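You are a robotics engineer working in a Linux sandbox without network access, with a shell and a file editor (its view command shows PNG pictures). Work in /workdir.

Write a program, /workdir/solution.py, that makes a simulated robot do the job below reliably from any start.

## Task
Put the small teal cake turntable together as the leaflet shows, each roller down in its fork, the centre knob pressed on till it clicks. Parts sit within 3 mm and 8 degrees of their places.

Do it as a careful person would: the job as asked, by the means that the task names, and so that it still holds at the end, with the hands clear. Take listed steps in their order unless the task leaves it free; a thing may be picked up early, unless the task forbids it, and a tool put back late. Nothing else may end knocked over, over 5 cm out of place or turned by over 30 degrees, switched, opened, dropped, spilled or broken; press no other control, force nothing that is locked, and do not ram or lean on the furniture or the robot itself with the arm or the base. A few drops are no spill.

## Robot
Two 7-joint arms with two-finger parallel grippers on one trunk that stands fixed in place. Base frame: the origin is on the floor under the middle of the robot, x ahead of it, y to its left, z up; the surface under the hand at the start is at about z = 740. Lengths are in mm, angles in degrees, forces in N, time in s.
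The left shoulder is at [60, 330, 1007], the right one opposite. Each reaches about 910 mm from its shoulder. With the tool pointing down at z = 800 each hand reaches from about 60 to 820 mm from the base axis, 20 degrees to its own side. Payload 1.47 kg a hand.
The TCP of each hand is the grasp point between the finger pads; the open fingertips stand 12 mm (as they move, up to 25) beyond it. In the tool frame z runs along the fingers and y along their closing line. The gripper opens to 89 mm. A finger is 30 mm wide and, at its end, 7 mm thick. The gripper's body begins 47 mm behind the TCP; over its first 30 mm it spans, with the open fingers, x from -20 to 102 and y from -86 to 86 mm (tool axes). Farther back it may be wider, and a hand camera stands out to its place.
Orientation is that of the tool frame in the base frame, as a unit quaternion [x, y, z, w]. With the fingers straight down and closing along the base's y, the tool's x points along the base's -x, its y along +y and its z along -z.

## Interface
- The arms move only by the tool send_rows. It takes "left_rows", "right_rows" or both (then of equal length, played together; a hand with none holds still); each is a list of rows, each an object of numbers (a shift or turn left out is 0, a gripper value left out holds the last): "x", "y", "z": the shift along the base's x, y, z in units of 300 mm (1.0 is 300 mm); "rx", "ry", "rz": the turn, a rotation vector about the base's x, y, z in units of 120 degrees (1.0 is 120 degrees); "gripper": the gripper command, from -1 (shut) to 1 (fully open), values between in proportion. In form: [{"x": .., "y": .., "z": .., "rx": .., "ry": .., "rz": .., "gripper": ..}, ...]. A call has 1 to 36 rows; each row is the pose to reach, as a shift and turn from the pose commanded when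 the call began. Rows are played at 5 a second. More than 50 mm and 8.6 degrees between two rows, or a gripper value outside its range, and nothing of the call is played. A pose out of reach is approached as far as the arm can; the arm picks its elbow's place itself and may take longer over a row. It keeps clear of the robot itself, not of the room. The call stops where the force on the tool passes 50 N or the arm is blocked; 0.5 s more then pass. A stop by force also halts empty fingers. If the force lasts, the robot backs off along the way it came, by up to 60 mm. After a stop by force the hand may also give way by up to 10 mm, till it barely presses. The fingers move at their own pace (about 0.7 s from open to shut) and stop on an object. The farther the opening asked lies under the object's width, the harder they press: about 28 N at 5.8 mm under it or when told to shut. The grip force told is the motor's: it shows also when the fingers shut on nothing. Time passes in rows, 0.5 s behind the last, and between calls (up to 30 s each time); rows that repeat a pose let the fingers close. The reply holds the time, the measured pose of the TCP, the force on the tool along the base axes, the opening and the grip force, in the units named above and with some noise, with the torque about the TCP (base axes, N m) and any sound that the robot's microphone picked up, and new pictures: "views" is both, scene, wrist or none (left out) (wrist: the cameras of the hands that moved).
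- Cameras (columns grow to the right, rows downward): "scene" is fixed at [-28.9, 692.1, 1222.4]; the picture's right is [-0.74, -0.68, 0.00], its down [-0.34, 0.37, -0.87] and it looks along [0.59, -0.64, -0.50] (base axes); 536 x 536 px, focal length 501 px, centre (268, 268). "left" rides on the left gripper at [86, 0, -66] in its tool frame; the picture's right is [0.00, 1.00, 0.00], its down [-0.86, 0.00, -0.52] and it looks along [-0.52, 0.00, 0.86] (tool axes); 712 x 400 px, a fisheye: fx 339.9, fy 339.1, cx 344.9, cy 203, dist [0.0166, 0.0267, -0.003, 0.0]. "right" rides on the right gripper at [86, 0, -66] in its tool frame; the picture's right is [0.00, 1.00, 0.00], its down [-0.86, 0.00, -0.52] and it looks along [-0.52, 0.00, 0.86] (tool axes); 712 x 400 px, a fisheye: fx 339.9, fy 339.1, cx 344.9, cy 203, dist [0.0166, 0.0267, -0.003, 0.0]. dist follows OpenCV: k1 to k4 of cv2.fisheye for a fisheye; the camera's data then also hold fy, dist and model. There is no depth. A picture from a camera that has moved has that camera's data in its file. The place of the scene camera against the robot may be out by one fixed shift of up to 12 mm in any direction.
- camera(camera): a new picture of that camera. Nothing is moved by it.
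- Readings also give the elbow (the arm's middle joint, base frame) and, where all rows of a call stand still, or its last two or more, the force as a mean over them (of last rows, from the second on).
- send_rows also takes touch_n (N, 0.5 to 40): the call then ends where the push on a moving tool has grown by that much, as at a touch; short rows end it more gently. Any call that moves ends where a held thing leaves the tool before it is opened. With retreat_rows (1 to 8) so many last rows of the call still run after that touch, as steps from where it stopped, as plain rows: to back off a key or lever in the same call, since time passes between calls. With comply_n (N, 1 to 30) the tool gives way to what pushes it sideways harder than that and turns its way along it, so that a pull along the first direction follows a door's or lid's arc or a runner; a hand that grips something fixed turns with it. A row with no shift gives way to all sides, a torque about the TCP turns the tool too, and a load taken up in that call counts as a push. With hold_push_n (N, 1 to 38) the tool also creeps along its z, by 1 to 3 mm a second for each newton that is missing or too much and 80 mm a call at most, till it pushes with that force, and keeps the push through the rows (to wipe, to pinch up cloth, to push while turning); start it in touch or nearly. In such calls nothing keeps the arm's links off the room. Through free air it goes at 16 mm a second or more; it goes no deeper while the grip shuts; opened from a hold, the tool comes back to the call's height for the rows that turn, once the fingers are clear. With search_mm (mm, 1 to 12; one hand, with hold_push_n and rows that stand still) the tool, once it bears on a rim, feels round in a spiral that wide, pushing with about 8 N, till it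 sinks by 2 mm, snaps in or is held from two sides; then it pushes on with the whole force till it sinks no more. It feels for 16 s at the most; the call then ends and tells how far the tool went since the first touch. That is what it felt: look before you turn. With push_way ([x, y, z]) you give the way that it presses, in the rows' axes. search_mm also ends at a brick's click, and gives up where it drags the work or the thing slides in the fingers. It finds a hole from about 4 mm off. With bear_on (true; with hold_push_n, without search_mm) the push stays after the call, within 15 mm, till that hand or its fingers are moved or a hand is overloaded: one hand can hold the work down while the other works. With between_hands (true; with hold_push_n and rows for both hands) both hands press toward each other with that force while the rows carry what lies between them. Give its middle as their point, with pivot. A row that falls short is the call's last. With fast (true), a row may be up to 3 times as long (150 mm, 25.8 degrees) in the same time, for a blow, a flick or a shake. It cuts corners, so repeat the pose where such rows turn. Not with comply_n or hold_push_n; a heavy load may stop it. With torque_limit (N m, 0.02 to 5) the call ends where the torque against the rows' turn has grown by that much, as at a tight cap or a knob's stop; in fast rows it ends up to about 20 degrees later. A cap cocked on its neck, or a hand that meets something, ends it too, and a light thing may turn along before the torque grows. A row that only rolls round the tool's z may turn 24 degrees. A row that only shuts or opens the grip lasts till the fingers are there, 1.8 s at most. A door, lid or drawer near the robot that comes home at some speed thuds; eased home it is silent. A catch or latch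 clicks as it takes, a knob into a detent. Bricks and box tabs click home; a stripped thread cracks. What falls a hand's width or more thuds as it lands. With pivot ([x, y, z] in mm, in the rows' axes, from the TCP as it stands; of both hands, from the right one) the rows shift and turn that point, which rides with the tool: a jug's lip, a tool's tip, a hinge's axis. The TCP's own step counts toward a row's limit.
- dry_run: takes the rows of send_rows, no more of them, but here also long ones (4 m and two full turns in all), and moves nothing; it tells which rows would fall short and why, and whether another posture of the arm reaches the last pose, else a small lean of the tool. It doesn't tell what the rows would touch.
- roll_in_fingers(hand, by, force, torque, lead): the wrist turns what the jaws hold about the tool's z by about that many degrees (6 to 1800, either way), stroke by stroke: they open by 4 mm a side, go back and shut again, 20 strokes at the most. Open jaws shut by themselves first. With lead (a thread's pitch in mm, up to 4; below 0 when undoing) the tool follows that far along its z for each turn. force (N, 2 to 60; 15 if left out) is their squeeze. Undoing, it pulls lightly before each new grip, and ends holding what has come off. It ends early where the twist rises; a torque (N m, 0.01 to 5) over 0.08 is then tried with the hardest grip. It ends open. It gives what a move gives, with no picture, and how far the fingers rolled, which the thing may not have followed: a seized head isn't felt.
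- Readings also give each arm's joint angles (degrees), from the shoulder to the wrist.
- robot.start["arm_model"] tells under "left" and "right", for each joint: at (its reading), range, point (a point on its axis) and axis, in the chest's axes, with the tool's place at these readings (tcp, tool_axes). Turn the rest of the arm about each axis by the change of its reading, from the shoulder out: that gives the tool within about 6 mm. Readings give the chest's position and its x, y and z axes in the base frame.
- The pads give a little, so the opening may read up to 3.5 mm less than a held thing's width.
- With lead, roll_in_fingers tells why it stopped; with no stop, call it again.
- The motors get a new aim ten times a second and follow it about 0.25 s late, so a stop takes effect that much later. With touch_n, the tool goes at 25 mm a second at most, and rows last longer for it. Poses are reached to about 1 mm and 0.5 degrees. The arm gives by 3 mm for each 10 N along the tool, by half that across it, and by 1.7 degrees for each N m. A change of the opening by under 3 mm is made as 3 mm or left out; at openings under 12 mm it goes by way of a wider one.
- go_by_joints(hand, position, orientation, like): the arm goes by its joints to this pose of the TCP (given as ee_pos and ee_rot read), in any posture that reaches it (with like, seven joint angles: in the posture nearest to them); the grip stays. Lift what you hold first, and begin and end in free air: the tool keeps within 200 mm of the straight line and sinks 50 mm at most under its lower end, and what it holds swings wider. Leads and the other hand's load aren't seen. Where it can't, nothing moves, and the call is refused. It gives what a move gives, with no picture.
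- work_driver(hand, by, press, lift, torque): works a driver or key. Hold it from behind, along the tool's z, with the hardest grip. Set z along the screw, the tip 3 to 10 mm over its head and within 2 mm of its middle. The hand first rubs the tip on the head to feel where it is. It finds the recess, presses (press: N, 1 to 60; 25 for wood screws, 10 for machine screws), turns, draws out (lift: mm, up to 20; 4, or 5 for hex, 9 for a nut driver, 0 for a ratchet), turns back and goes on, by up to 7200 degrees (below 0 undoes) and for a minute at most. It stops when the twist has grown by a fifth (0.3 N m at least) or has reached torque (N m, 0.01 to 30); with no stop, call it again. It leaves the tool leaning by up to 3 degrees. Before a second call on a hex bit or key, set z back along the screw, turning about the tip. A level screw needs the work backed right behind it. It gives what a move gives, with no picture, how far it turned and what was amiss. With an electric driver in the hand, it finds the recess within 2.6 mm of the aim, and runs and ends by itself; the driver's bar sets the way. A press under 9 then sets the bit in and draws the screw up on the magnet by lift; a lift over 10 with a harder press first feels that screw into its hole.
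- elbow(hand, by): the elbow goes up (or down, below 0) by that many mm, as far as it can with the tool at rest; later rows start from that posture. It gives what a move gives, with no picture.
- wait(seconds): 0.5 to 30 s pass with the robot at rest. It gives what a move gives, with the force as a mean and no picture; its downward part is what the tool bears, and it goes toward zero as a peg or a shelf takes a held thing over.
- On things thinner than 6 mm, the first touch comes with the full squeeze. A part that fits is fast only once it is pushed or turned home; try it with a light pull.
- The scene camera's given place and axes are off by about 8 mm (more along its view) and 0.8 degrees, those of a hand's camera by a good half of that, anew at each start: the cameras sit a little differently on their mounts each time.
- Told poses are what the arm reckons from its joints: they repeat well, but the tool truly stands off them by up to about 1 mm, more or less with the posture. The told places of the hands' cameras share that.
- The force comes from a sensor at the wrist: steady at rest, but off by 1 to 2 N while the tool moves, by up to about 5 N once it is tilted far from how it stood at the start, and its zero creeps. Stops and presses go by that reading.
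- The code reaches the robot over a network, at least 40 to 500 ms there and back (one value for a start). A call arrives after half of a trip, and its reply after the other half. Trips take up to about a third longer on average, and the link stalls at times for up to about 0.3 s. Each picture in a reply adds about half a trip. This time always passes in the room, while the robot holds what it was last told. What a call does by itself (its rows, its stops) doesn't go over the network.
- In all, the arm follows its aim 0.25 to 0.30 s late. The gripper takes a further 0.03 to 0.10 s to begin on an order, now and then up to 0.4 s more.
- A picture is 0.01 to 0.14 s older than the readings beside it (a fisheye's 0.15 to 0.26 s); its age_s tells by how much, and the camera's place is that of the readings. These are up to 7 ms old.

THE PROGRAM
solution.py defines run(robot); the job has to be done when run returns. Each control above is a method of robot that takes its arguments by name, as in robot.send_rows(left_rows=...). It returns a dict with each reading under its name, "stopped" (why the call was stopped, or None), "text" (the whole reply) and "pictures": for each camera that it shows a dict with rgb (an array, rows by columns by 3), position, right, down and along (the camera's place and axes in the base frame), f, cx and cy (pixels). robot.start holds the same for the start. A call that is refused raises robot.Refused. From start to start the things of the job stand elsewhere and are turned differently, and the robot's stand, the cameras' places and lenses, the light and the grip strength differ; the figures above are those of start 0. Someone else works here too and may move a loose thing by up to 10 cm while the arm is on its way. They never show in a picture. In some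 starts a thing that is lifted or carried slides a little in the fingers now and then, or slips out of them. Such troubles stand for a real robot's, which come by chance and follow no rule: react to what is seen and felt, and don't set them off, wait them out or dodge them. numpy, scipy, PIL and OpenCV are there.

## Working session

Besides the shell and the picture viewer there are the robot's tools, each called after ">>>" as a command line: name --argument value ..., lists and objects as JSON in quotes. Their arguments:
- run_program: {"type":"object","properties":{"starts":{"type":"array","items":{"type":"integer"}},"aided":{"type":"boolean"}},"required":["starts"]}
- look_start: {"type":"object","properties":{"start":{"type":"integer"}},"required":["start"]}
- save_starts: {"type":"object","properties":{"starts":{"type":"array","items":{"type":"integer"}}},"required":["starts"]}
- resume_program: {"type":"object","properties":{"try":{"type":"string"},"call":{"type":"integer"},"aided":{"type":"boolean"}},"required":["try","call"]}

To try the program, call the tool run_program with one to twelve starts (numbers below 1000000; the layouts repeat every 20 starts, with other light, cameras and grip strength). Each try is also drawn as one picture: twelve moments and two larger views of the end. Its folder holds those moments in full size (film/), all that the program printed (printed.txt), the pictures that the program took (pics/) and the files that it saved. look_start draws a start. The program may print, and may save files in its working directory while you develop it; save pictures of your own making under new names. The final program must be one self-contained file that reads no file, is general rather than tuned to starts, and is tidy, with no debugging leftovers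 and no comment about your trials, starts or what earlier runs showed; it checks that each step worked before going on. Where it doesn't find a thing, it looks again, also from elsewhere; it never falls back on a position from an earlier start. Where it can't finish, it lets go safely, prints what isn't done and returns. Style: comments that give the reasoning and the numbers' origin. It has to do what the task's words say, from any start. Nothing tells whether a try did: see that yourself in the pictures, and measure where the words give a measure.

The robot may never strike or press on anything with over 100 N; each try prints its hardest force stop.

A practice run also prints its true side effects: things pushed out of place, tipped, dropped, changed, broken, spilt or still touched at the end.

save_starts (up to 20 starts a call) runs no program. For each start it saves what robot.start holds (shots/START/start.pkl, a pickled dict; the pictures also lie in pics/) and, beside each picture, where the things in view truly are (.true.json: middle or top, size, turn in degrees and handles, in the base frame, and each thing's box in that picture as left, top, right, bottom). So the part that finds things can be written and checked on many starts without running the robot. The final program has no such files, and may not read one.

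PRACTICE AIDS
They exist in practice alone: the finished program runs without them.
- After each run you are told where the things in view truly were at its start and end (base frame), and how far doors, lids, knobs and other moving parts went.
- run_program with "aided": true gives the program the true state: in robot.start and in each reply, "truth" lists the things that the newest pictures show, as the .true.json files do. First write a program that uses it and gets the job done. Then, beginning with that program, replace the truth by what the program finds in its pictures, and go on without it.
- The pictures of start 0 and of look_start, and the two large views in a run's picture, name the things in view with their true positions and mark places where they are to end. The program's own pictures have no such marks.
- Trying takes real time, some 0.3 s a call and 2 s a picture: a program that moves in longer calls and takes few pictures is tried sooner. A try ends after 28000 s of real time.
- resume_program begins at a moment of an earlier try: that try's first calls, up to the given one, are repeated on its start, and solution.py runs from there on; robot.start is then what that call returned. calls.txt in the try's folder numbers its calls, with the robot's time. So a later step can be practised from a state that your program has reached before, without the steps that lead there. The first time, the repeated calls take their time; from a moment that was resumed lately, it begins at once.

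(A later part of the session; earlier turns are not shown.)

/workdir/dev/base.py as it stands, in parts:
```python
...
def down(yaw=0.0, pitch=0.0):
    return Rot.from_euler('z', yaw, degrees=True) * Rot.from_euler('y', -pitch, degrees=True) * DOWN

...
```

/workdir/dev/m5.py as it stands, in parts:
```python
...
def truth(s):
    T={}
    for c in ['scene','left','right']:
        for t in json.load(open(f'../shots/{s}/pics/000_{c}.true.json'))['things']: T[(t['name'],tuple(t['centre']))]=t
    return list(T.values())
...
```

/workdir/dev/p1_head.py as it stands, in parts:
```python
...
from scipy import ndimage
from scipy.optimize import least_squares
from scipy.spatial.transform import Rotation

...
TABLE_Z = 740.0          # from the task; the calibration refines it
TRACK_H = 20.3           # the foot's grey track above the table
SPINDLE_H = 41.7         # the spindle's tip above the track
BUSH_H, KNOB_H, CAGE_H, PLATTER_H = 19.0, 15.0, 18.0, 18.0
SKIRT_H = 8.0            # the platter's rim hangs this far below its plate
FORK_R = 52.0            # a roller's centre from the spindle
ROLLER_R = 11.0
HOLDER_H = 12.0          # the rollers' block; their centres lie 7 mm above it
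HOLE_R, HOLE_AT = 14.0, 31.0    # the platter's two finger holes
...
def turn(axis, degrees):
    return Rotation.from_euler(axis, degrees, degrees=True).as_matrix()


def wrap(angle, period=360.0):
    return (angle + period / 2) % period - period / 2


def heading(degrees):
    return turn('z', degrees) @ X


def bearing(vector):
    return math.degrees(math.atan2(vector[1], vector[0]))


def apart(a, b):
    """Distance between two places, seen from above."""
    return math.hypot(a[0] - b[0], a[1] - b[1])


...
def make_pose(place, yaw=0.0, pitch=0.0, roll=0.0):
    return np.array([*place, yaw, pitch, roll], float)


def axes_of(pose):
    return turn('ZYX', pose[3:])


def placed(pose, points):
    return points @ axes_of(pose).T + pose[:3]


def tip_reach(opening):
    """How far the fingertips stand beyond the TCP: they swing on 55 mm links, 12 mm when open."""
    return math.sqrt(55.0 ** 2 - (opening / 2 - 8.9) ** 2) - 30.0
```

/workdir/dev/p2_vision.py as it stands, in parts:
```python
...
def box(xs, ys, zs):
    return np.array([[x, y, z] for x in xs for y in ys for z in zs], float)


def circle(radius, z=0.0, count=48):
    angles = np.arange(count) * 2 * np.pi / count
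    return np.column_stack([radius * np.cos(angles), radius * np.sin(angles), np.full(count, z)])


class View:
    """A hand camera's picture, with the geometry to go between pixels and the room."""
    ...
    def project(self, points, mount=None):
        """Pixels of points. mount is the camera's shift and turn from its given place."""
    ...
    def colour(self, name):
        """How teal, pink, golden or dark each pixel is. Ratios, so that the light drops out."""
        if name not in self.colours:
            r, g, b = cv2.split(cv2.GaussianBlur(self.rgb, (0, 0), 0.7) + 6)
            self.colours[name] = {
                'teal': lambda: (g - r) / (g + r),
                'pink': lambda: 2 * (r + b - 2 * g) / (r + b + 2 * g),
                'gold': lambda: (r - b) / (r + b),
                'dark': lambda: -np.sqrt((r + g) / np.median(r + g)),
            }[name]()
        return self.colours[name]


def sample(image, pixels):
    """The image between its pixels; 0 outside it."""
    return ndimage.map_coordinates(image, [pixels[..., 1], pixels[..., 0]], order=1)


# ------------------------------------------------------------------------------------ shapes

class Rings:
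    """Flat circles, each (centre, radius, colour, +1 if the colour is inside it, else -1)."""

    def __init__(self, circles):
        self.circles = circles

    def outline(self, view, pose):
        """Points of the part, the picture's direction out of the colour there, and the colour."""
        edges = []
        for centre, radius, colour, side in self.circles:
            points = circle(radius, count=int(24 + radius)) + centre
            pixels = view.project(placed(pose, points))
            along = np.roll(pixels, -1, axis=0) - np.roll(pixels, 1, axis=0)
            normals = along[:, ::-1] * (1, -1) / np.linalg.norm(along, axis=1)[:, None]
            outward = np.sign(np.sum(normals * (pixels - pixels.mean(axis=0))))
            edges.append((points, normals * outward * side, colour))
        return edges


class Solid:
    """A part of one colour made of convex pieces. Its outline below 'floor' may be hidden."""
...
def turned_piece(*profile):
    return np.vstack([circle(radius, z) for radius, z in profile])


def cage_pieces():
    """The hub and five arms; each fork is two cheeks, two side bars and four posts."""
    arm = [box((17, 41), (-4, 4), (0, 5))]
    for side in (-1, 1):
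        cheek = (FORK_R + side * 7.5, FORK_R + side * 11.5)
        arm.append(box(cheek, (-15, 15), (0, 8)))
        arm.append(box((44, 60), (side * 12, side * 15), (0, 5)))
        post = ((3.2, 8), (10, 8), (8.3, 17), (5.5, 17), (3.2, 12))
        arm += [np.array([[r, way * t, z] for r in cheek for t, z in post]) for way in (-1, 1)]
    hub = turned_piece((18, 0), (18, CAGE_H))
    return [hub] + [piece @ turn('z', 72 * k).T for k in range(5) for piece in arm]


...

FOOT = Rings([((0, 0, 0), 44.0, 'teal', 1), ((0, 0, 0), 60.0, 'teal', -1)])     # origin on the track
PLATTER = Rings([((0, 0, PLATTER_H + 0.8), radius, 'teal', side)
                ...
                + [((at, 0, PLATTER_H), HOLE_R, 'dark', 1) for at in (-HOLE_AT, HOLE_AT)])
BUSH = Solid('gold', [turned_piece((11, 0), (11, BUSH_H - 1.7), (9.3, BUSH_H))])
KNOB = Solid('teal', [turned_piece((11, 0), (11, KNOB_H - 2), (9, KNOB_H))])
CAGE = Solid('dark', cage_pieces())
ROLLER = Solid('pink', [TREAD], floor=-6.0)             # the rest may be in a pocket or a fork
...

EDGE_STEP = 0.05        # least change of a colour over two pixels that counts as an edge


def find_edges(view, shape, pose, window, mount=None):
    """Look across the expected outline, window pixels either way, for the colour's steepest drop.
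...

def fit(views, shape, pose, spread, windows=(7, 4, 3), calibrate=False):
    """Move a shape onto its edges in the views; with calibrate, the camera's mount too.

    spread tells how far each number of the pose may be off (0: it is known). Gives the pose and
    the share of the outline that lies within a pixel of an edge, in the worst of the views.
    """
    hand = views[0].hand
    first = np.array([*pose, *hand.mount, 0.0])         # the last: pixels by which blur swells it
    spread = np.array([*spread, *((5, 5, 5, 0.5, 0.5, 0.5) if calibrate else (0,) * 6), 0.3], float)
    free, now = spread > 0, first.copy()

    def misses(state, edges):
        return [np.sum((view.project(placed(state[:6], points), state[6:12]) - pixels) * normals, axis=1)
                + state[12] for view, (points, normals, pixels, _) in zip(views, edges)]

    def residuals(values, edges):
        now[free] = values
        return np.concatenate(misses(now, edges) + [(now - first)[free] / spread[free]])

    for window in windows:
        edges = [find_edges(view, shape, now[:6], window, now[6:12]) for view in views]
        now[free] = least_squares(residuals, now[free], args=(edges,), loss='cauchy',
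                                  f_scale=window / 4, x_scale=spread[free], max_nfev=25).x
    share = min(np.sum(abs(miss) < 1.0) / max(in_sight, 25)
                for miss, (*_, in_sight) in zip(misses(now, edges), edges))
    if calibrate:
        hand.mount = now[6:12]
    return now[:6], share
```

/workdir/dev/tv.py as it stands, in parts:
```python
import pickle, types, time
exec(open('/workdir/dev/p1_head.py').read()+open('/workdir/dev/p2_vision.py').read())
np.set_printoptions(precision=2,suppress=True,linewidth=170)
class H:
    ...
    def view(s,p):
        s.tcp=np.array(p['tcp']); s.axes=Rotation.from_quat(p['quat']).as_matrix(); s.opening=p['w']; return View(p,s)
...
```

View /workdir/dev/a.png

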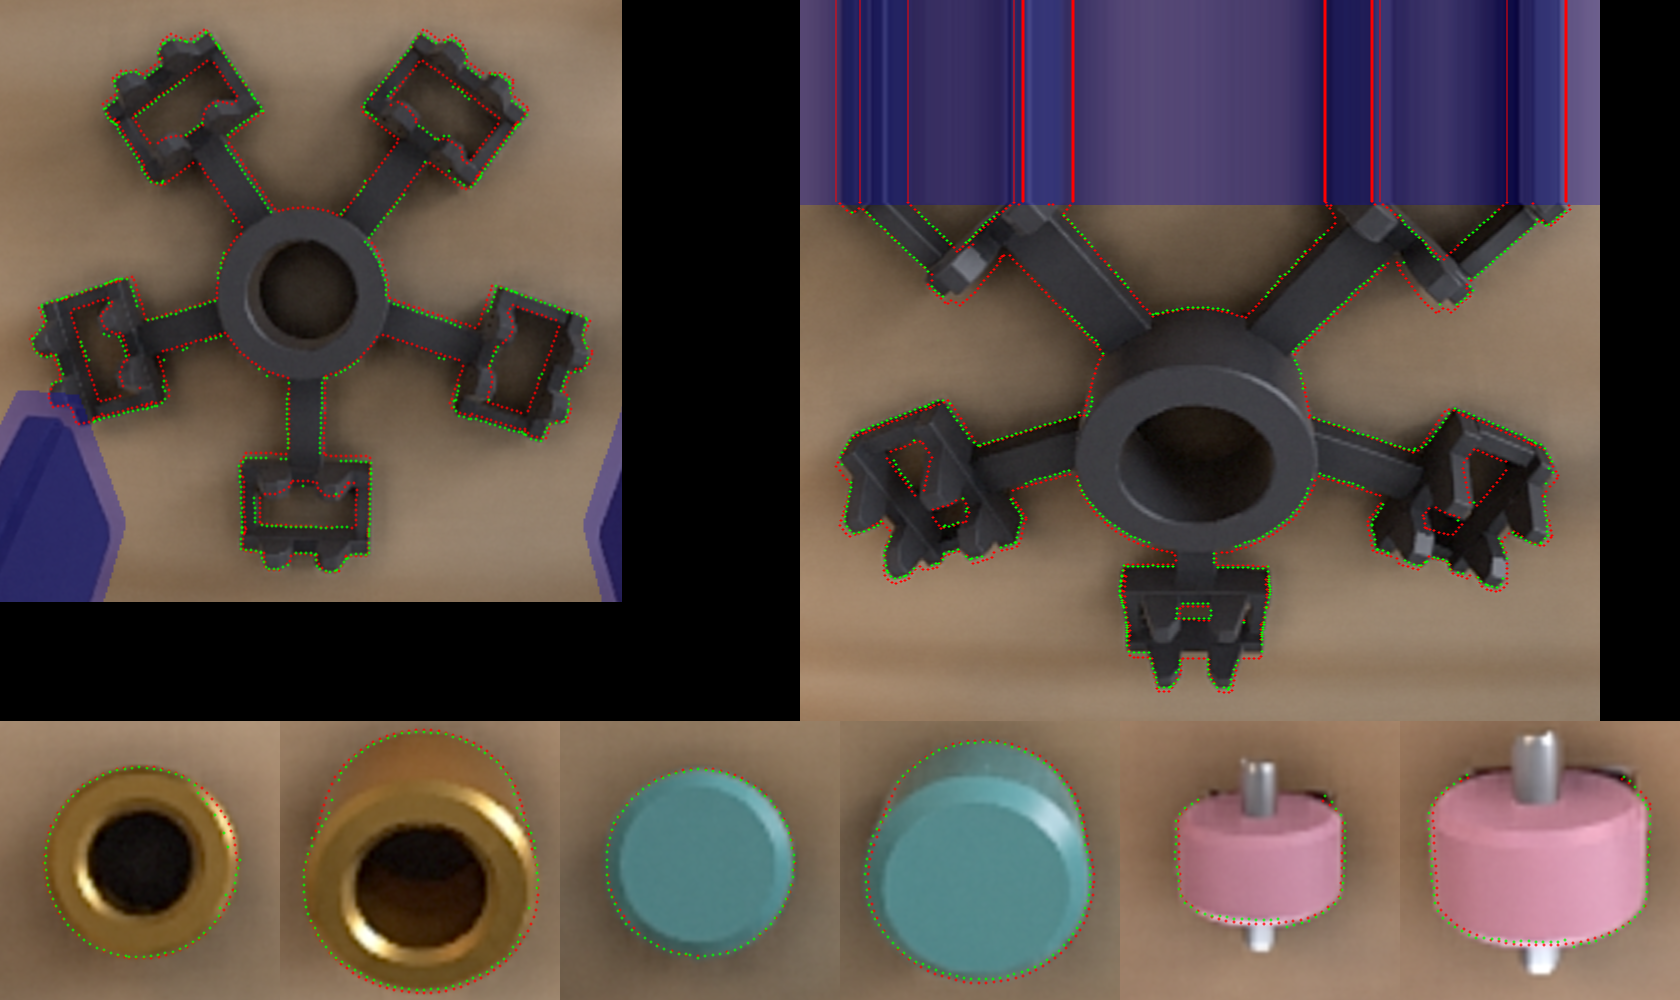

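```bash
cd /workdir/dev; python3 - <<'EOF'
s=open('p2_vision.py').read()
s=s.replace("""        \"\"\"How teal, pink, golden or dark each pixel is. Ratios, so that the light drops out.\"\"\"""","""        \"\"\"How teal, pink, golden, dark or black each pixel is. Ratios, so the light drops out.\"\"\"""")
s=s.replace("""                'dark': lambda: -np.sqrt((r + g) / np.median(r + g)),
""","""                'dark': lambda: -0.3 * np.log(r + g + b),
                # Dark and colourless: a shadow is dark too, but keeps the colour of its ground.
                'black': lambda: self.colour('dark') - (np.hypot(r - g, r - b) / (r + g + b + 30)) * 1.5,
""")
s=s.replace("CAGE = Solid('dark'","CAGE = Solid('black'")
s=s.replace('''    """Flat circles, each (centre, radius, colour, +1 if the colour is inside it, else -1)."""
''','''    """Flat circles, each (centre, radius, colour, side, half).

    side is 1 where the colour lies inside the circle, else -1. half is 1 or -1 where only the
    half near to or far from the camera shows as an edge, else 0.
    """
''')
s=s.replace("for centre, radius, colour, side in self.circles:","for centre, radius, colour, side, half in self.circles:")
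s=s.replace("""            edges.append((points, normals * outward * side, colour))
""","""            to_camera = (view.place - pose[:3]) @ axes_of(pose) - centre
            keep = half * (points - centre) @ to_camera >= 0
            edges.append((points[keep], normals[keep] * outward * side, colour))
""")
a=s.index("FOOT = Rings("); b=s.index("BUSH = Solid(")
s=s[:a]+'''# The foot's origin is the middle of its track. The platter has two raised teal rings; through
# its holes the dark shows between the near top edge and the far bottom edge.
FOOT = Rings([((0, 0, 0), 44.0, 'teal', 1, 0), ((0, 0, 0), 60.0, 'teal', -1, 0)])
PLATTER = Rings([((0, 0, PLATTER_H + 0.8), radius, 'teal', side, 0)
                 for radius, side in ((58.4, -1), (63.7, 1), (78.4, -1), (83.7, 1))]
                + [((at, 0, z), HOLE_R, 'dark', 1, half)
                   for at in (-HOLE_AT, HOLE_AT) for z, half in ((PLATTER_H, 1), (SKIRT_H, -1))])
'''+s[b:]
open('p2_vision.py','w').write(s)
EOF
cat > t2.py <<'EOF'
from tv import *
import tv
o=pickle.load(open('../runs/004_start0/ex.pkl','rb')); o5=pickle.load(open('../runs/005_start0/ex.pkl','rb'))
h=H(); V=[h.view(o[f'Lfoot{i}']) for i in range(6)]
fit(V,FOOT,make_pose([503,128,760]),(10,10,3,0,0,0),(16,10,5,3),True)
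print([fit([h.view(o[f'Lplat{i}'])],PLATTER,make_pose([457,342,740.25],100),(5,5,3,5,0,0))[0][3].round(1) for i in range(12)])
V=[h.view(o5[f'cage{i}']) for i in range(7)]
names='hubR armW armH in0 in1 out0 out1 halfW cheekH barIn barH pb0 pb1 pt0 pt1 pH hubH'.split()
g=np.array([18,4,5,40.5,44.5,59.5,63.5,15,8,12,5,3.2,10,5.5,8.3,17,18.])
def mk(g):
    d=dict(zip(names,g)); arm=[box((17,41),(-d['armW'],d['armW']),(0,d['armH']))]
    for side,cheek in((-1,(d['in0'],d['in1'])),(1,(d['out0'],d['out1']))):
        arm.append(box(cheek,(-d['halfW'],d['halfW']),(0,d['cheekH'])))
        arm.append(box((44,60),(side*d['barIn'],side*d['halfW']),(0,d['barH'])))
        post=((d['pb0'],7),(d['pb1'],7),(d['pt1'],d['pH']),(d['pt0'],d['pH']),(d['pb0'],12))
        arm+=[np.array([[r,w*t,z] for r in cheek for t,z in post]) for w in(-1,1)]
    return Solid('black',[turned_piece((d['hubR'],0),(d['hubR'],d['hubH']))]+[p@turn('z',72*k).T for k in range(5) for p in arm])
pose=make_pose([486.6,-99.8,740.1],-1.15)
def cost(g):
    S=mk(g); c=0;n=0
    for v in V:
        p,nr,px,ins=find_edges(v,S,pose,3); r=((v.project(placed(pose,p))-px)*nr).sum(1); c+=np.minimum(r*r,3).sum()+3*(ins-len(r)); n+=ins
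    return c/n
for it in range(3):
    pose,s=fit(V,mk(g),pose,(5,5,0,5,0,0)); print(pose,s,cost(g))
    for i in range(len(g)):
        ds=np.array([-.6,-.3,0,.3,.6]); cs=[cost(g+np.eye(len(g))[i]*d) for d in ds]; g[i]+=ds[np.argmin(cs)]
print(dict(zip(names,g.round(1).tolist())))
for v in V: print('cage',fit([v],mk(g),make_pose([487,-100,740.1],-1),(5,5,0,5,0,0)))
EOF
python3 t2.py
```

```text
[np.float64(98.4), np.float64(99.5), np.float64(99.2), np.float64(100.0), np.float64(99.8), np.float64(100.7), np.float64(99.1), np.float64(99.1), np.float64(99.2), np.float64(99.4), np.float64(95.7), np.float64(98.9)]
[486.28 -99.78 740.1   -1.25   0.     0.  ] 0.2222222222222222 1.7104982788222616
[486.33 -99.69 740.1   -1.25   0.     0.  ] 0.33954154727793695 1.2052575180416913
[486.33 -99.65 740.1   -1.25   0.     0.  ] 0.3333333333333333 1.0697857606779164
{'hubR': 18.0, 'armW': 3.7, 'armH': 5.0, 'in0': 41.4, 'in1': 45.1, 'out0': 59.2, 'out1': 62.6, 'halfW': 15.3, 'cheekH': 7.1, 'barIn': 12.0, 'barH': 4.4, 'pb0': 2.9, 'pb1': 11.2, 'pt0': 4.9, 'pt1': 7.7, 'pH': 16.7, 'hubH': 17.1}
cage (array([ 486.77, -100.  ,  740.1 ,   -1.29,    0.  ,    0.  ]), np.float64(0.7385685884691849))
cage (array([486.21, -99.7 , 740.1 ,  -1.22,   0.  ,   0.  ]), np.float64(0.6978827361563518))
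cage (array([485.81, -99.76, 740.1 ,  -1.23,   0.  ,   0.  ]), np.float64(0.7818181818181819))
cage (array([486.29, -99.68, 740.1 ,  -1.18,   0.  ,   0.  ]), np.float64(0.9048991354466859))
cage (array([486.73, -98.9 , 740.1 ,  -1.11,   0.  ,   0.  ]), np.float64(0.6775568181818182))
cage (array([486.46, -99.54, 740.1 ,  -1.27,   0.  ,   0.  ]), np.float64(0.7583612040133779))
cage (array([486.33, -99.73, 740.1 ,  -1.22,   0.  ,   0.  ]), np.float64(0.7628865979381443))
```

```bash
cd /workdir/dev; python3 - <<'EOF'
s=open('p2_vision.py').read()
s=s.replace("cheek = (FORK_R + side * 7.5, FORK_R + side * 11.5)","cheek = (FORK_R + side * 7, FORK_R + side * 10.8)")
s=s.replace("box(cheek, (-15, 15), (0, 8))","box(cheek, (-15, 15), (0, 7.2))").replace("(side * 12, side * 15), (0, 5))","(side * 12, side * 15), (0, 4.5))")
s=s.replace("post = ((3.2, 8), (10, 8), (8.3, 17), (5.5, 17), (3.2, 12))","post = ((3, 7), (11, 7), (7.8, 16.8), (5, 16.8), (3, 12))")
s=s.replace("box((17, 41), (-4, 4), (0, 5))","box((17, 42), (-3.8, 3.8), (0, 5))").replace("hub = turned_piece((18, 0), (18, CAGE_H))","hub = turned_piece((18, 0), (18, CAGE_H - 0.6))")
open('p2_vision.py','w').write(s)
EOF
cat > t3.py <<'EOF'
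from tv import *
o=pickle.load(open('../runs/004_start0/ex.pkl','rb')); o5=pickle.load(open('../runs/005_start0/ex.pkl','rb'))
h=H(); V=[h.view(o[f'Lfoot{i}']) for i in range(6)]
fit(V,FOOT,make_pose([503,128,760]),(10,10,3,0,0,0),(16,10,5,3),True)
V=[h.view(o[f'Lplat{i}']) for i in range(12)]
for zt,zb in [(18,8),(18,10),(17.5,10),(17,9),(17,10),(17.5,11),(17,11),(17.5,9)]:
    S=Rings(PLATTER.circles[:4]+[((at,0,z),14,'dark',1,hf) for at in(-31,31) for z,hf in((zt,1),(zb,-1))])
    r=[fit([v],S,make_pose([457,342,740.25],100),(5,5,3,5,0,0)) for v in V]
    print(zt,zb,np.array([x[0][3] for x in r]),np.mean([x[1] for x in r]).round(3))
EOF
python3 t3.py
```

```text
18 8 [ 98.43  99.48  99.22 100.02  99.76 100.72  99.11  99.12  99.22  99.43  95.66  98.91] 0.912
18 10 [99.32 99.45 99.48 99.68 99.65 99.97 99.29 99.3  99.36 99.2  99.16 99.45] 0.946
17.5 10 [ 99.28  99.45  99.46  99.72  99.66 100.04  99.25  99.28  99.32  99.13  99.27  99.43] 0.934
17 9 [ 98.    99.46  99.41  99.89  99.74 100.75  99.15  99.22  99.29  99.11  95.05  98.78] 0.92
17 10 [ 99.24  99.44  99.45  99.75  99.67 100.03  99.21  99.26  99.28  99.02  99.42  99.4 ] 0.926
17.5 11 [ 98.86  99.44  99.79  99.82  99.71 100.68  99.25  99.32  99.3   98.93  95.87  98.6 ] 0.927
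17 11 [ 98.42  99.44  99.87  99.89  99.73 100.84  99.19  99.3   99.25  98.83  94.67  98.36] 0.919
17.5 9 [ 98.48  99.46  99.43  99.82  99.72 100.57  99.2   99.25  99.32  99.24  95.97  99.07] 0.926
```

```bash
cd /workdir/dev
python3 - <<'EOF'
s=open('p1_head.py').read()
s=s.replace("SKIRT_H = 8.0 ","SKIRT_H = 10.0").replace("from scipy.optimize import least_squares\n","")
open('p1_head.py','w').write(s)
s=open('p2_vision.py').read()
a=s.index("def fit(views")
s=s[:a]+'''def fit(views, shape, pose, spread, windows=(8, 4, 3), calibrate=False):
    """Move a shape onto its edges in the views; with calibrate, the camera's mount too.

    spread tells how far each number of the pose may be off (0: it is known). Gives the pose and
    the share of the outline that lies within 1.2 pixels of an edge, in the worst of the views.
    """
    hand = views[0].hand
    first = np.array([*pose, *hand.mount, 0.0])         # the last: pixels by which blur swells it
    spread = np.array([*spread, *(MOUNT_SPREAD if calibrate else (0,) * 6), 0.3], float)
    free, now = np.flatnonzero(spread), first.copy()

    def misses(state):
        return [np.sum((view.project(placed(state[:6], points), state[6:12]) - pixels) * normals, axis=1)
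                + state[12] for view, (points, normals, pixels, _) in zip(views, edges)]

    for window in windows:
        edges = [find_edges(view, shape, now[:6], window, now[6:12]) for view in views]
        miss = np.concatenate(misses(now))
        slopes = np.column_stack([(np.concatenate(misses(now + 0.01 * np.eye(13)[i])) - miss) / 0.01
                                  for i in free])
        prior, step = spread[free] ** -2, np.zeros(len(free))
        for scale in np.geomspace(window, window / 4, 8):      # stray edges count ever less
            weight = 1 / (1 + ((miss + slopes @ step) / scale) ** 2) / EDGE_NOISE ** 2
            step = -np.linalg.solve(slopes.T * weight @ slopes + np.diag(prior),
                                    slopes.T * weight @ miss + prior * (now - first)[free])
        now[free] += step
    share = min(np.sum(abs(miss) < 1.2) / max(in_sight, 20)
                for miss, (*_, in_sight) in zip(misses(now), edges))
    if calibrate:
        hand.mount = now[6:12]
    return now[:6], share


# ----------------------------------------------------------------------------------- finding

MAP_STEP = 1.5          # mm per pixel of the pictures redrawn as seen from above


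def spot_pattern(radius, _):
    return radius < 7, (radius > 20) & (radius < 26)


def foot_pattern(radius, _):
    return (abs(radius - 33) < 7) | (abs(radius - 69) < 5), abs(radius - 52) < 5


def platter_pattern(radius, _):
    from_ring = np.minimum(abs(radius - 61), abs(radius - 81))
    return from_ring < 2, (from_ring > 5) & (from_ring < 10)


def cage_pattern(radius, angle):
    angle = np.radians(wrap(angle, 72))
    out, across = radius * np.cos(angle), abs(radius * np.sin(angle))
    inside = (radius < 17) | ((out < 63) & (across < np.where(out < 41, 3.5, 14)))
    return inside, (radius > 24) & (radius < 70) & (across > np.where(out < 37, 9, 20))


class Part:
    """How a kind of part looks.

    pattern(radius, angle) tells where it has its colour, and where not, in a plane 'level'
    above its origin; contrast is about half of what a true one gives. 'rest' is the height of
    its origin above the table where it is laid out, 'symmetry' the turn after which it looks
    the same (0 if it is round), 'radius' the room that it takes.
    """

    def __init__(self, name, shape, colour, pattern, contrast, level, rest, symmetry, radius):
        self.name, self.shape, self.colour, self.pattern = name, shape, colour, pattern
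        self.contrast, self.level, self.rest = contrast, level, rest
        self.symmetry, self.radius = symmetry, radius

    def spread(self, sideways, height, yaw=10.0, tilt=0.0):
        return sideways, sideways, height, yaw if self.symmetry else 0, tilt, tilt

    def candidates(self, view, z):
        """Rough poses, the clearest first, of what looks like this part with its origin at z."""
        along = view.axes[:, 2]
        middle = view.place + along * (z + self.level - view.place[2]) / along[2]
        steps = np.arange(-200, 201) * MAP_STEP
        plane = middle + steps[:, None, None] * Y + steps[:, None] * X
        pixels = view.project(plane).astype(np.float32)
        seen = cv2.remap(view.free, pixels, None, cv2.INTER_NEAREST)
        colour = cv2.remap(view.colour(self.colour), pixels, None, cv2.INTER_LINEAR) * seen

        def mean_under(mask):
            kernel = mask.astype(np.float32) / mask.sum()
            total, cover = (cv2.filter2D(image, -1, kernel, borderType=cv2.BORDER_CONSTANT)
                            for image in (colour, seen))
            return np.where(cover > 0.65, total / np.maximum(cover, 0.65), np.nan)

        span = int(max(self.radius + 8, 27) / MAP_STEP)
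        y, x = np.mgrid[-span:span + 1, -span:span + 1] * MAP_STEP
        yaws = range(0, 72, 6) if self.pattern is cage_pattern else (0,)
        scores = []
        for yaw in yaws:
            inside, outside = self.pattern(np.hypot(x, y), np.degrees(np.arctan2(y, x)) - yaw)
            scores.append(np.nan_to_num(mean_under(inside) - mean_under(outside)))
        best = np.max(scores, axis=0)
        peaks = np.argwhere((best > self.contrast) & (best == ndimage.maximum_filter(best, span)))
        peaks = sorted(map(tuple, peaks), key=lambda peak: -best[peak])[:12]
        return [make_pose((*plane[peak][:2], z), yaws[np.argmax([s[peak] for s in scores])])
                for peak in peaks]

    def match(self, views, pose, height_spread):
        """The best fit of this part near a rough pose, whatever its yaw."""
        if self.shape is PLATTER:
            pose = fit(views, PLATTER, pose, (5, 5, height_spread, 0, 0, 0))[0]
            ring = placed(make_pose(pose[:3]), circle(HOLE_AT, PLATTER_H - 4, 180))
            dark = sum(sample(view.colour('dark'), view.project(ring)) for view in views)
            pose[3] = 2 * np.argmax(ndimage.gaussian_filter1d(dark[:90] + dark[90:], 6, mode='wrap'))
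        turns = (0, 45, 90, 135) if self.shape is ROLLER else (0,)
        return max((fit(views, self.shape, pose + (0, 0, 0, extra, 0, 0),
                        self.spread(5, height_spread, 20), (8, 6, 4, 3)) for extra in turns),
                   key=lambda result: result[1])


THE_FOOT = Part('foot', FOOT, 'teal', foot_pattern, 0.15, 0, TRACK_H, 0, 80)
THE_BUSH = Part('bush', BUSH, 'gold', spot_pattern, 0.12, 10, 0, 0, 11)
THE_CAGE = Part('cage', CAGE, 'black', cage_pattern, 0.2, 6, 0, 72, 65)
A_ROLLER = Part('roller', ROLLER, 'pink', spot_pattern, 0.12, 2, HOLDER_H + 7, 180, 13)
THE_PLATTER = Part('platter', PLATTER, 'teal', platter_pattern, 0.12, PLATTER_H, 0, 180, 95)
THE_KNOB = Part('knob', KNOB, 'teal', spot_pattern, 0.25, 10, 0, 0, 11)
'''
s=s.replace("""counts as an edge
""","""counts as an edge
EDGE_NOISE = 1.5        # pixels; more than one edge's scatter, as neighbours share their errors
MOUNT_SPREAD = (5, 5, 5, 0.5, 0.5, 0.5)      # the error of a hand camera's given place and axes
""")
open('p2_vision.py','w').write(s)
EOF
cat > t4.py <<'EOF'
from tv import *
from m5 import truth
import collections
names={'foot':'turntable foot','bush':'bronze bush','cage':'roller cage','roller':'turntable roller','platter':'small platter','knob':'centre knob'}
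st=collections.defaultdict(list)
t=time.time()
for s in range(40):
    d=pickle.load(open(f'../shots/{s}/start.pkl','rb')); T=truth(s)
    for c in('left','right'):
        p=dict(d['pictures'][c]); p.update(tcp=d[c+'_ee_pos'],quat=d[c+'_ee_rot'],w=d[c+'_grip_width']); v=H().view(p)
        for P in (THE_FOOT,THE_BUSH,THE_CAGE,A_ROLLER,THE_PLATTER,THE_KNOB):
            tr=[np.array(t['centre']) for t in T if t['name']==names[P.name]]
            C=P.candidates(v,740+P.rest); hit=set()
            for q in C:
                q2,sh=P.match([v],q,3 if P.radius>50 else 0)
                dd=[apart(q,x) for x in tr]; ok=min(dd)<22
                if ok: hit.add(np.argmin(dd))
                st[P.name,ok].append(sh)
                if not ok and sh>0.6: print('false',s,c,P.name,q2[:3],round(sh,2))
                if ok and sh<0.45: print('weak',s,c,P.name,q2[:4],round(sh,2))
            for i,x in enumerate(tr):
                if i not in hit and sample(cv2.erode(v.free,np.ones((41,41)),borderValue=0),v.project(x[None]))[0]>.9 and abs(x[1]-v.place[1])<230: print('missed',s,c,P.name,x)
for k in sorted(st): print(k,len(st[k]),np.percentile(st[k],[0,5,50,95,100]))
print(time.time()-t)
EOF
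python3 t4.py 2>&1 | tail -70
```

```text
false 7 right roller [ 852.52 -227.5   759.  ] 0.65
false 7 right knob [633.29  64.03 740.  ] 0.71
false 8 left bush [469.11 377.12 740.  ] 0.73
false 8 right knob [724.35  84.74 740.  ] 0.9
false 9 left bush [380.56 249.91 740.  ] 0.61
false 9 left bush [386.17 316.8  740.  ] 0.85
missed 9 left platter [391. 289. 749.]
false 9 right knob [608.17  83.31 740.  ] 0.68
false 10 left bush [465.95 354.74 740.  ] 0.62
false 10 right knob [723.13 152.88 740.  ] 0.71
false 11 right knob [742.94  94.84 740.  ] 0.86
false 12 right knob [748.98  93.23 740.  ] 0.85
false 13 left bush [377.24 387.88 740.  ] 0.93
false 13 left bush [382.53 325.52 740.  ] 0.64
false 13 right knob [611.9   84.27 740.  ] 0.69
false 14 right knob [725.92  86.89 740.  ] 0.85
false 15 right knob [731.53  62.38 740.  ] 0.91
weak 16 right roller [647.77 293.26 759.   132.44] 0.35
false 16 right knob [711.71 124.86 740.  ] 0.86
missed 17 left platter [518. 326. 749.]
false 18 right knob [713.22  78.79 740.  ] 0.86
false 19 left bush [349.54 384.77 740.  ] 0.7
false 19 left bush [410.79 391.15 740.  ] 0.62
false 19 right knob [626.03  96.03 740.  ] 0.64
false 20 left bush [443.81 372.73 740.  ] 0.65
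false 20 right knob [744.94  93.07 740.  ] 0.91
false 21 right knob [796.78  93.07 740.  ] 0.8
weak 22 right bush [581.67 177.05 740.     0.  ] 0.23
false 22 right knob [724.25  45.83 740.  ] 0.8
false 23 left bush [472.53 495.41 740.  ] 0.62
false 23 left bush [477.74 432.13 740.  ] 0.62
false 23 right knob [680.41 176.03 740.  ] 0.8
false 26 right bush [786.26 120.42 740.  ] 0.77
false 26 right knob [705.15  48.05 740.  ] 0.61
false 27 right bush [773.45 101.03 740.  ] 0.78
false 27 right knob [687.03  15.48 740.  ] 0.64
false 28 right knob [744.66  97.69 740.  ] 0.8
false 29 right knob [599.64  69.59 740.  ] 0.61
false 29 right knob [662.41  31.9  740.  ] 0.67
false 30 right roller [ 412.63 -355.79  759.  ] 0.65
false 31 left bush [500.77 353.97 740.  ] 0.74
false 31 right knob [736.38  95.91 740.  ] 0.8
false 32 right knob [700.72  91.94 740.  ] 0.65
false 32 right knob [779.74  67.03 740.  ] 0.62
false 33 left bush [379.96 391.62 740.  ] 1.0
false 33 left bush [504.25 628.1  740.  ] 0.61
false 33 left bush [385.46 329.01 740.  ] 0.65
false 33 right bush [741.87 109.76 740.  ] 0.75
false 33 right roller [735.82 107.71 759.  ] 0.65
false 34 right knob [735.71  81.43 740.  ] 0.86
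false 35 right knob [734.76  61.29 740.  ] 0.77
missed 36 left platter [485. 328. 749.]
false 36 right knob [727.99 128.47 740.  ] 0.8
weak 37 right roller [652.23 277.65 759.    40.62] 0.4
false 37 right knob [722.58  99.64 740.  ] 0.85
false 38 left bush [468.26 428.76 740.  ] 0.64
false 38 left bush [605.78 676.49 740.  ] 0.64
false 38 right knob [725.02  71.43 740.  ] 0.91
false 39 right knob [668.73  61.68 740.  ] 0.65
('bush', False) 919 [0.05 0.12 0.22 0.55 1.  ]
('bush', True) 41 [0.23 0.45 0.87 1.   1.  ]
('cage', False) 5 [0.04 0.04 0.05 0.31 0.37]
('cage', True) 39 [0.79 0.8  0.89 0.96 0.97]
('foot', True) 53 [0.98 0.99 1.   1.   1.  ]
('knob', False) 160 [0.11 0.17 0.39 0.86 0.91]
('knob', True) 39 [0.62 0.73 1.   1.   1.  ]
('platter', True) 35 [0.93 0.94 0.99 1.   1.  ]
('roller', False) 395 [0.05 0.2  0.35 0.5  0.65]
('roller', True) 215 [0.35 0.6  0.75 0.9  1.  ]
58.997703075408936
```

```bash
cd /workdir/dev; python3 - <<'EOF'
s=open('p2_vision.py').read()
s=s.replace('''            }[name]()
        return self.colours[name]
''','''            }[name]()
        return self.colours[name]

    def on_wood(self, place):
        """Whether a small thing has bare wood round it, as no drawing on the leaflet has."""
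        pixels = self.project(circle(25) + place)
        pixels = pixels[sample(self.free, pixels) > 0.99]
        wood = (sample(self.colour('gold'), pixels) > 0.08) & (sample(self.colour('teal'), pixels) < -0.04)
        return wood.sum() > 0.5 * len(wood)
''')
open('p2_vision.py','w').write(s)
EOF
cat > p3_hand.py <<'EOF'


# -------------------------------------------------------------------------------------- hands

class Unfinished(Exception):
    """The job can't go on."""


class Mishap(Exception):
    """This try at a step failed; the step may be tried again."""


def tool_axes(yaw, lean=0.0):
    """Fingers down, the camera looking towards yaw. A lean above 0 takes the wrist to its side."""
    return turn('ZY', (yaw, 180 - lean))


class Hand:
    """One arm with its gripper and camera. Moves are reckoned from the measured pose."""

    def __init__(self, robot, side):
        self.robot, self.side = robot, side
        self.mount = np.zeros(6)
        self.held = None            # the held part's (place, axes) in the tool frame
        self.take(robot.start)

    def take(self, reply):
        self.reply = reply
        self.tcp = np.array(reply[self.side + '_ee_pos'], float)
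        self.axes = Rotation.from_quat(reply[self.side + '_ee_rot']).as_matrix()
        self.opening = reply[self.side + '_grip_width']
        self.force = np.array(reply[self.side + '_contact_force'], float)

    @property
    def yaw(self):
        """Between -90 and 270, the span in which the wrist is worked."""
        return wrap(bearing(self.axes[:, 1]) - 180) + 90

    def send(self, rows, **options):
        try:
            self.take(self.robot.send_rows(**{self.side + '_rows': rows}, **options))
        except self.robot.Refused as refusal:
            raise Unfinished(f'a move was refused: {refusal}')
        return self.reply['stopped']

    def go(self, tcp=None, axes=None, opening=None, step=40.0, **options):
        """Go straight to a pose, step mm a row at the most. Gives why it was stopped, or None."""
        tcp = self.tcp if tcp is None else tcp
        axes = self.axes if axes is None else axes
        while True:
            shift = tcp - self.tcp
            swing = Rotation.from_matrix(axes @ self.axes.T).as_rotvec(degrees=True)
            count = max(1, math.ceil(np.linalg.norm(shift) / step), math.ceil(np.linalg.norm(swing) / 8))
            rows = []
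            for done in np.arange(1, min(count, 36) + 1) / count:
                row = dict(zip(('x', 'y', 'z', 'rx', 'ry', 'rz'),
                               map(float, [*(shift * done / 300), *(swing * done / 120)])))
                if opening is not None:
                    row['gripper'] = opening / 44.5 - 1
                rows.append(row)
            before = self.tcp
            stopped = self.send(rows, **options)
            if stopped or count <= 36 or np.linalg.norm(self.tcp - before) < step:
                return stopped

    def move(self, tcp=None, axes=None, opening=None, step=40.0):
        """A move through free air, which has to arrive."""
        stopped = self.go(tcp, axes, opening, step)
        if stopped:
            raise Mishap(stopped)
        if tcp is not None and np.linalg.norm(tcp - self.tcp) > 5:
            raise Mishap(f'the hand does not reach {np.round(tcp)}')

    def settle(self, tcp, axes):
        """A first move ends up to 1 mm off; take out the rest."""
        for _ in range(4):
            self.move(tcp, axes)
            if apart(tcp, self.tcp) < 0.35:
                break

    def grip(self, opening):
        self.send([{'gripper': opening / 44.5 - 1}])

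    def look(self):
        return View(self.robot.camera(camera=self.side)['pictures'][self.side], self)

    def hold(self, pose):
        self.held = (pose[:3] - self.tcp) @ self.axes, self.axes.T @ axes_of(pose)

    def held_pose(self):
        angles = Rotation.from_matrix(self.axes @ self.held[1]).as_euler('ZYX', degrees=True)
        return make_pose(self.tcp + self.axes @ self.held[0], *angles)

    def pose_for(self, pose):
        """The TCP and tool axes that bring the held part to a pose."""
        axes = axes_of(pose) @ self.held[1].T
        return pose[:3] - axes @ self.held[0], axes
EOF
cat > p4_job.py <<'EOF'


# ---------------------------------------------------------------------------------------- job

SHOULDER = np.array([60.0, 330.0, 1007.0])      # the left one
REACH = 700.0
CAMERA = np.array([86.0, 0.0, -66.0])           # in the tool frame
PARKED = np.array([330.0, -430.0, 1060.0])


class Job:
    def __init__(self, robot):
        self.robot = robot
        self.hand = Hand(robot, 'left')
        self.table = TABLE_Z
        self.foot = None
        self.loose = {}
        self.cage = None

    # ---- looking

    def overview(self, x, y):
        self.rise(900)
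        self.hand.move(np.array([x, y, self.table + 230]), tool_axes(15, -10), 89)
        return self.hand.look()

    def rise(self, z):
        if self.hand.tcp[2] < z - 3:
            self.hand.move(np.array([*self.hand.tcp[:2], z]))

    def found_in(self, views, part):
        """Poses of the part that two of the views agree on, the best first."""
        z = self.table + part.rest
        rough = [[pose for pose in part.candidates(view, z) if part.radius > 50 or view.on_wood(pose[:3])]
                 for view in views]
        found = []
        for i in range(len(views)):
            for j in range(i):
                for a in rough[i]:
                    for b in rough[j]:
                        if apart(a, b) < 12 and all(apart(a, pose) > 15 for pose, _ in found):
                            start = make_pose((a[:3] + b[:3]) / 2, a[3])
                            pose, share = part.match([views[i], views[j]], start, 4)
                            if share > 0.45 and abs(pose[2] - z) < 14:
                                found.append((pose, share))
        return [pose for pose, _ in sorted(found, key=lambda result: -result[1])]

    def survey(self):
        Hand(self.robot, 'right').move(PARKED, tool_axes(-30))
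        views = [self.overview(420, y) for y in (420, 300, 170, 40, -90)]
        feet = self.found_in(views, THE_FOOT)
        if not feet:
            raise Unfinished('no foot')
        self.foot = feet[0]
        self.calibrate()
        for part in (THE_BUSH, THE_CAGE, A_ROLLER, THE_PLATTER, THE_KNOB):
            self.loose[part] = self.found_in(views, part)
            print(part.name, [np.round(p[:4], 1).tolist() for p in self.loose[part]])

    def aim(self, place, distance, yaw, lean):
        axes = tool_axes(yaw, lean)
        self.hand.move(place - axes @ (CAMERA + distance * np.array([-0.517, 0, 0.856])), axes)
        return self.hand.look()

    def calibrate(self):
        views = [self.aim(self.foot[:3], *pose) for pose in
                 ((260, 0, 5), (190, 0, -5), (190, 70, -28), (190, 140, -25), (210, 140, 0), (190, 70, 12))]
        self.foot, share = fit(views, FOOT, self.foot, (10, 10, 5, 0, 0, 0), (16, 10, 5, 3), True)
        self.table = self.foot[2] - TRACK_H
        print('calibrated', self.hand.mount.round(2), self.foot[:3].round(2), share)

    def measure_foot(self, view):
        pose, share = fit([view], FOOT, self.foot, (5, 5, 0.3, 0, 0, 0))
        print('  foot', pose[:3].round(2), round(share, 2))
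        if share < 0.3:
            raise Mishap('the foot is not where it was')
        self.foot[:2] = pose[:2]

    # ---- handling

    def grip_pose(self, point, width, yaw, lean):
        """The tool's pose with the middle of the fingertips' edge at a point."""
        axes = tool_axes(yaw, lean)
        return point - axes @ (0, 0, tip_reach(width)), axes

    def travel(self, tcp, axes, opening=None, step=40.0):
        hand = self.hand
        height = max(tcp[2], self.table + TRACK_H + SPINDLE_H + 45)
        self.rise(height)
        if abs(tcp[1] - hand.tcp[1]) > 60 and abs(tcp[0] - hand.tcp[0]) > 60:
            far, near = sorted((tcp, hand.tcp), key=lambda p: -p[0])
            corner = np.array([near[0] + 30, far[1], height])
            hand.move(corner, axes if far is tcp else None, opening, step)
        hand.move(np.array([*tcp[:2], height]), axes, opening, step)
        if height > tcp[2] + 1:
            hand.move(tcp, axes, None, step)

    def inspect(self, part, pose, yaw, lean, opening):
        hand = self.hand
        axes = tool_axes(yaw, lean)
        top = np.array([*pose[:2], self.table + 30])
        self.travel(top + (0, 0, 95) - 35 * heading(yaw) + 35 * heading(yaw + 90), axes, opening)
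        first = hand.look()
        hand.move(top + (0, 0, 55), axes)
        second = hand.look()
        pose, share = part.match([first, second], pose, 2)
        print('  inspect', part.name, pose.round(2), round(share, 2))
        if share < 0.45:
            raise Mishap(f'the {part.name} is not where it was')
        return pose

    def pick(self, part, pose, tcp, axes, width, opening):
        hand = self.hand
        hand.go(tcp + (0, 0, 28), axes, opening)
        hand.settle(tcp + (0, 0, 22), axes)
        if hand.go(tcp, axes, step=4, touch_n=6):
            raise Mishap('touched on the way down')
        hand.grip(0)
        print('  gripped', hand.opening, hand.tcp - tcp, hand.force)
        if abs(hand.opening - width + 1) > 3:
            raise Mishap('wrong width')
        pose = pose.copy()
        pose[:3] -= axes[:, 1] * ((pose[:3] - hand.tcp) @ axes[:, 1])
        hand.hold(pose)
        hand.move(hand.tcp + (0, 0, 25), step=10)

    def check_held(self, part, view):
        hand = self.hand
        expected = hand.held_pose()
        pose, share = fit([view], part.shape, expected, (0.7, 0.7, 2, 2 if part.radius > 50 else 0, 4, 1), (10, 5, 3))
        print('  held', (pose - expected).round(2), round(share, 2))

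    def bring(self, part, seat, clear, step=40.0):
        """Carry the held part to 'clear' above its seat, and look."""
        hand = self.hand
        above = seat + (0, 0, clear, 0, 0, 0)
        self.travel(*hand.pose_for(above), step=step)
        view = hand.look()
        self.check_held(part, view)
        return view

    def lower(self, seat, start, end, touch=6):
        hand = self.hand
        hand.settle(*hand.pose_for(seat + (0, 0, start, 0, 0, 0)))
        stopped = hand.go(*hand.pose_for(seat + (0, 0, end, 0, 0, 0)), step=2, touch_n=touch)
        left = hand.held_pose() - seat
        print('  lowered', left[:3].round(2), hand.force, bool(stopped))
        return left[2]

    def release(self, opening):
        hand = self.hand
        hand.grip(opening)
        hand.held = None
        hand.move(hand.tcp + (0, 0, 60), step=20)

    def easy_yaw(self, place):
        return max(0.0, bearing(place - SHOULDER) + 15)

    # ---- the leaflet's steps

    def fit_bush(self):
        pose = self.loose[THE_BUSH][0]
        yaw = self.easy_yaw(pose[:3])
        pose = self.inspect(THE_BUSH, pose, yaw, 0, 40)
        pose[2:4] = self.table, yaw
        self.pick(THE_BUSH, pose, *self.grip_pose(pose[:3] + (0, 0, 4), 22, yaw, 0), 22, 34)
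        self.measure_foot(self.bring(THE_BUSH, make_pose(self.foot[:3], yaw), SPINDLE_H + 12))
        self.lower(make_pose(self.foot[:3], yaw), SPINDLE_H + 3, -1.5)
        self.release(32)
        print('  bush', fit([self.hand.look()], BUSH, self.foot, (0.3, 0.3, 5, 0, 0, 0)))

    def fit_cage(self):
        pose = self.loose[THE_CAGE][0]
        lean = float(np.clip((apart(pose, SHOULDER) - REACH + 20) / 4, 0, 18))
        yaw = bearing(pose[:3] - SHOULDER) + 20 if lean else 0
        pose = self.inspect(THE_CAGE, pose, yaw, lean, 60)
        pose[2] = self.table
        pose[3] = wrap(pose[3] - yaw + 16, 72) - 16 + yaw
        self.pick(THE_CAGE, pose, *self.grip_pose(pose[:3] + (0, 0, 7 + lean / 4), 36, yaw, lean), 36, 46)
        goal = 0 if yaw - pose[3] > -10 else 72
        self.measure_foot(self.bring(THE_CAGE, make_pose(self.foot[:3], goal), SPINDLE_H + 12))
        self.lower(make_pose(self.foot[:3], goal), BUSH_H + 4, -1.5)
        self.release(46)
        self.cage, share = fit([self.hand.look()], CAGE, make_pose(self.foot[:3], 0), (0.5, 0.5, 3, 10, 0, 0))
        print('  cage', self.cage.round(2), share)

    def fork(self, k):
        direction = self.cage[3] + 72 * k
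        return make_pose(self.cage[:3] * (1, 1, 0) + FORK_R * heading(direction) + (self.foot[2] + ROLLER_R) * Z,
                         wrap(direction - 72, 180) + 72)

    def fit_rollers(self):
        rollers = sorted(self.loose[A_ROLLER][:5], key=lambda pose: pose[0])
        for k, pose in zip((0, 3, 1, 4, 2), rollers):
            lean = 12 if pose[0] > rollers[-1][0] - 25 else 0
            yaw = wrap(pose[3], 180)
            pose = self.inspect(A_ROLLER, pose, yaw, lean, 40)
            pose[2], pose[3] = self.table + A_ROLLER.rest, wrap(pose[3], 180)
            yaw = pose[3]
            depth = 4.0 if lean else 6.0
            point = pose[:3] - depth * Z + (4 * heading(yaw) + 0.85 * Z) * bool(lean)
            self.pick(A_ROLLER, pose, *self.grip_pose(point, 22, yaw, lean), 22, 32)
            view = self.bring(A_ROLLER, self.fork(k), 40)
            self.measure_foot(view)
            self.cage, share = fit([view], CAGE, make_pose(self.foot[:3], self.cage[3]), (0.4, 0.4, 0, 5, 0, 0))
            print('  cage', self.cage.round(2), round(share, 2))
            self.lower(self.fork(k), 20, 3, 3)
            self.release(30)
            pose, share = fit([self.hand.look()], ROLLER, self.fork(k), (0.5, 0.5, 3, 5, 3, 0))
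            print('  roller', (pose - self.fork(k)).round(2), round(share, 2))

    def fit_platter(self):
        hand = self.hand
        pose = self.loose[THE_PLATTER][0]
        self.travel(np.array([*pose[:2], self.table + 150]), tool_axes(20, -15), 44)
        pose, share = THE_PLATTER.match([hand.look()], pose, 1)
        yaw = wrap(pose[3] - 90 - 70, 180) + 70
        axes = tool_axes(yaw, -35)
        offset = (PLATTER_H - 4.5) * Z + 1.6 * heading(yaw + 180) - axes @ (-15, 0, tip_reach(34))
        hand.move(pose[:3] + offset + (0, 0, 60), axes)
        pose, share = fit([hand.look()], PLATTER, make_pose(pose[:3], yaw + 90), (3, 3, 0.5, 3, 0, 0))
        print('  platter', pose.round(2), round(share, 2))
        pose[2] = self.table
        self.pick(THE_PLATTER, pose, pose[:3] + offset, tool_axes(pose[3] - 90, -35), 35, 44)
        seat = make_pose(self.foot[:3] + (2 * ROLLER_R - SKIRT_H) * Z, 90 + 90)
        self.rise(hand.tcp[2] + 50)
        self.bring(THE_PLATTER, seat, 38, 25)
        self.lower(seat, 23, -1.5, 8)
        self.release(44)
        print('  platter', fit([hand.look()], PLATTER, seat, (1, 1, 3, 3, 3, 3)), seat)

    def fit_knob(self):
        hand = self.hand
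        pose = self.loose[THE_KNOB][0]
        yaw = self.easy_yaw(pose[:3])
        pose = self.inspect(THE_KNOB, pose, yaw, 0, 40)
        pose[2:4] = self.table, yaw
        self.pick(THE_KNOB, pose, *self.grip_pose(pose[:3] + (0, 0, 4), 22, yaw, 0), 22, 34)
        seat = make_pose(self.foot[:3] + 30 * Z, yaw)
        self.bring(THE_KNOB, seat, 24)
        self.lower(seat, 15, -2, 6)
        print(hand.reply['text'][-300:])
        hand.send([{}] * 12, hold_push_n=36)
        print('  pressed', (hand.held_pose() - seat).round(2), hand.force, hand.reply['text'][-500:])
        self.release(32)
        print('  knob', fit([hand.look()], KNOB, seat, (0.3, 0.3, 5, 0, 0, 0)), seat)


def run(robot):
    job = Job(robot)
    job.survey()
    for step in (job.fit_bush, job.fit_cage, job.fit_rollers, job.fit_platter, job.fit_knob):
        print(step.__name__)
        step()
    job.rise(950)
EOF
cat > footer.py <<'EOF'


# ---- development hooks
import pickle as _pickle
np.set_printoptions(precision=2, suppress=True, linewidth=200)
_run, _look, _send = run, Hand.look, Hand.send
_views, _log = [], []
def _look2(self):
    v = _look(self)
    _views.append(dict(rgb=v.rgb.astype(np.uint8), position=v.place, right=v.axes[:, 0], down=v.axes[:, 1], along=v.axes[:, 2], f=v.focal[0], fy=v.focal[1],
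                       cx=v.centre[0], cy=v.centre[1], dist=v.dist, tcp=self.tcp, quat=Rotation.from_matrix(self.axes).as_quat(), w=self.opening, mount=self.mount.copy(), time=self.reply['time']))
    _log.append(f'    view {len(_views) - 1}')
    return v
def _send2(self, rows, **o):
    before = self.tcp
    try: return _send(self, rows, **o)
    finally:
        r = self.reply; want = np.array([rows[-1].get(k, 0) for k in 'xyz']) * 300
        extra = [l for l in r['text'].split('\n') if not l.startswith(('time', 'left_', 'right_', 'chest', 'left joints', 'right joints', 'stops so'))]
        _log.append(f"{r['time']:.1f} {self.side[0]} n{len(rows)} {o or ''} at {self.tcp} yaw {self.yaw:.0f} err {self.tcp - before - want} f {self.force} w {self.opening} j {np.round(r[self.side + '_joint angles']).astype(int).tolist()} {' | '.join(extra)}")
_print = print
def print(*a):
    _print(*a); _log.append('## ' + ' '.join(map(str, a)))
Hand.look, Hand.send = _look2, _send2
def run(robot):
    try: _run(robot)
    finally:
        _pickle.dump(_views, open('views.pkl', 'wb')); open('log.txt', 'w').write('\n'.join(_log) + '\n')
EOF
cat > build.sh <<'EOF'
#!/bin/bash
cd /workdir/dev
if [ "$1" = final ]; then cat p1_head.py p2_vision.py p3_hand.py p4_job.py > ../solution.py; else cat p1_head.py p2_vision.py p3_hand.py p4_job.py footer.py $1 > ../solution.py; fi
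python3 -m py_compile ../solution.py && wc -l ../solution.py; rm -rf ../__pycache__
EOF
chmod +x build.sh; ./build.sh; python3 -c "
from tv import *
exec(open('p3_hand.py').read())
from base import down
print(abs(tool_axes(30,12)-down(30,12).as_matrix()).max())"
```

```text
767 ../solution.py
2.220446049250313e-16
```

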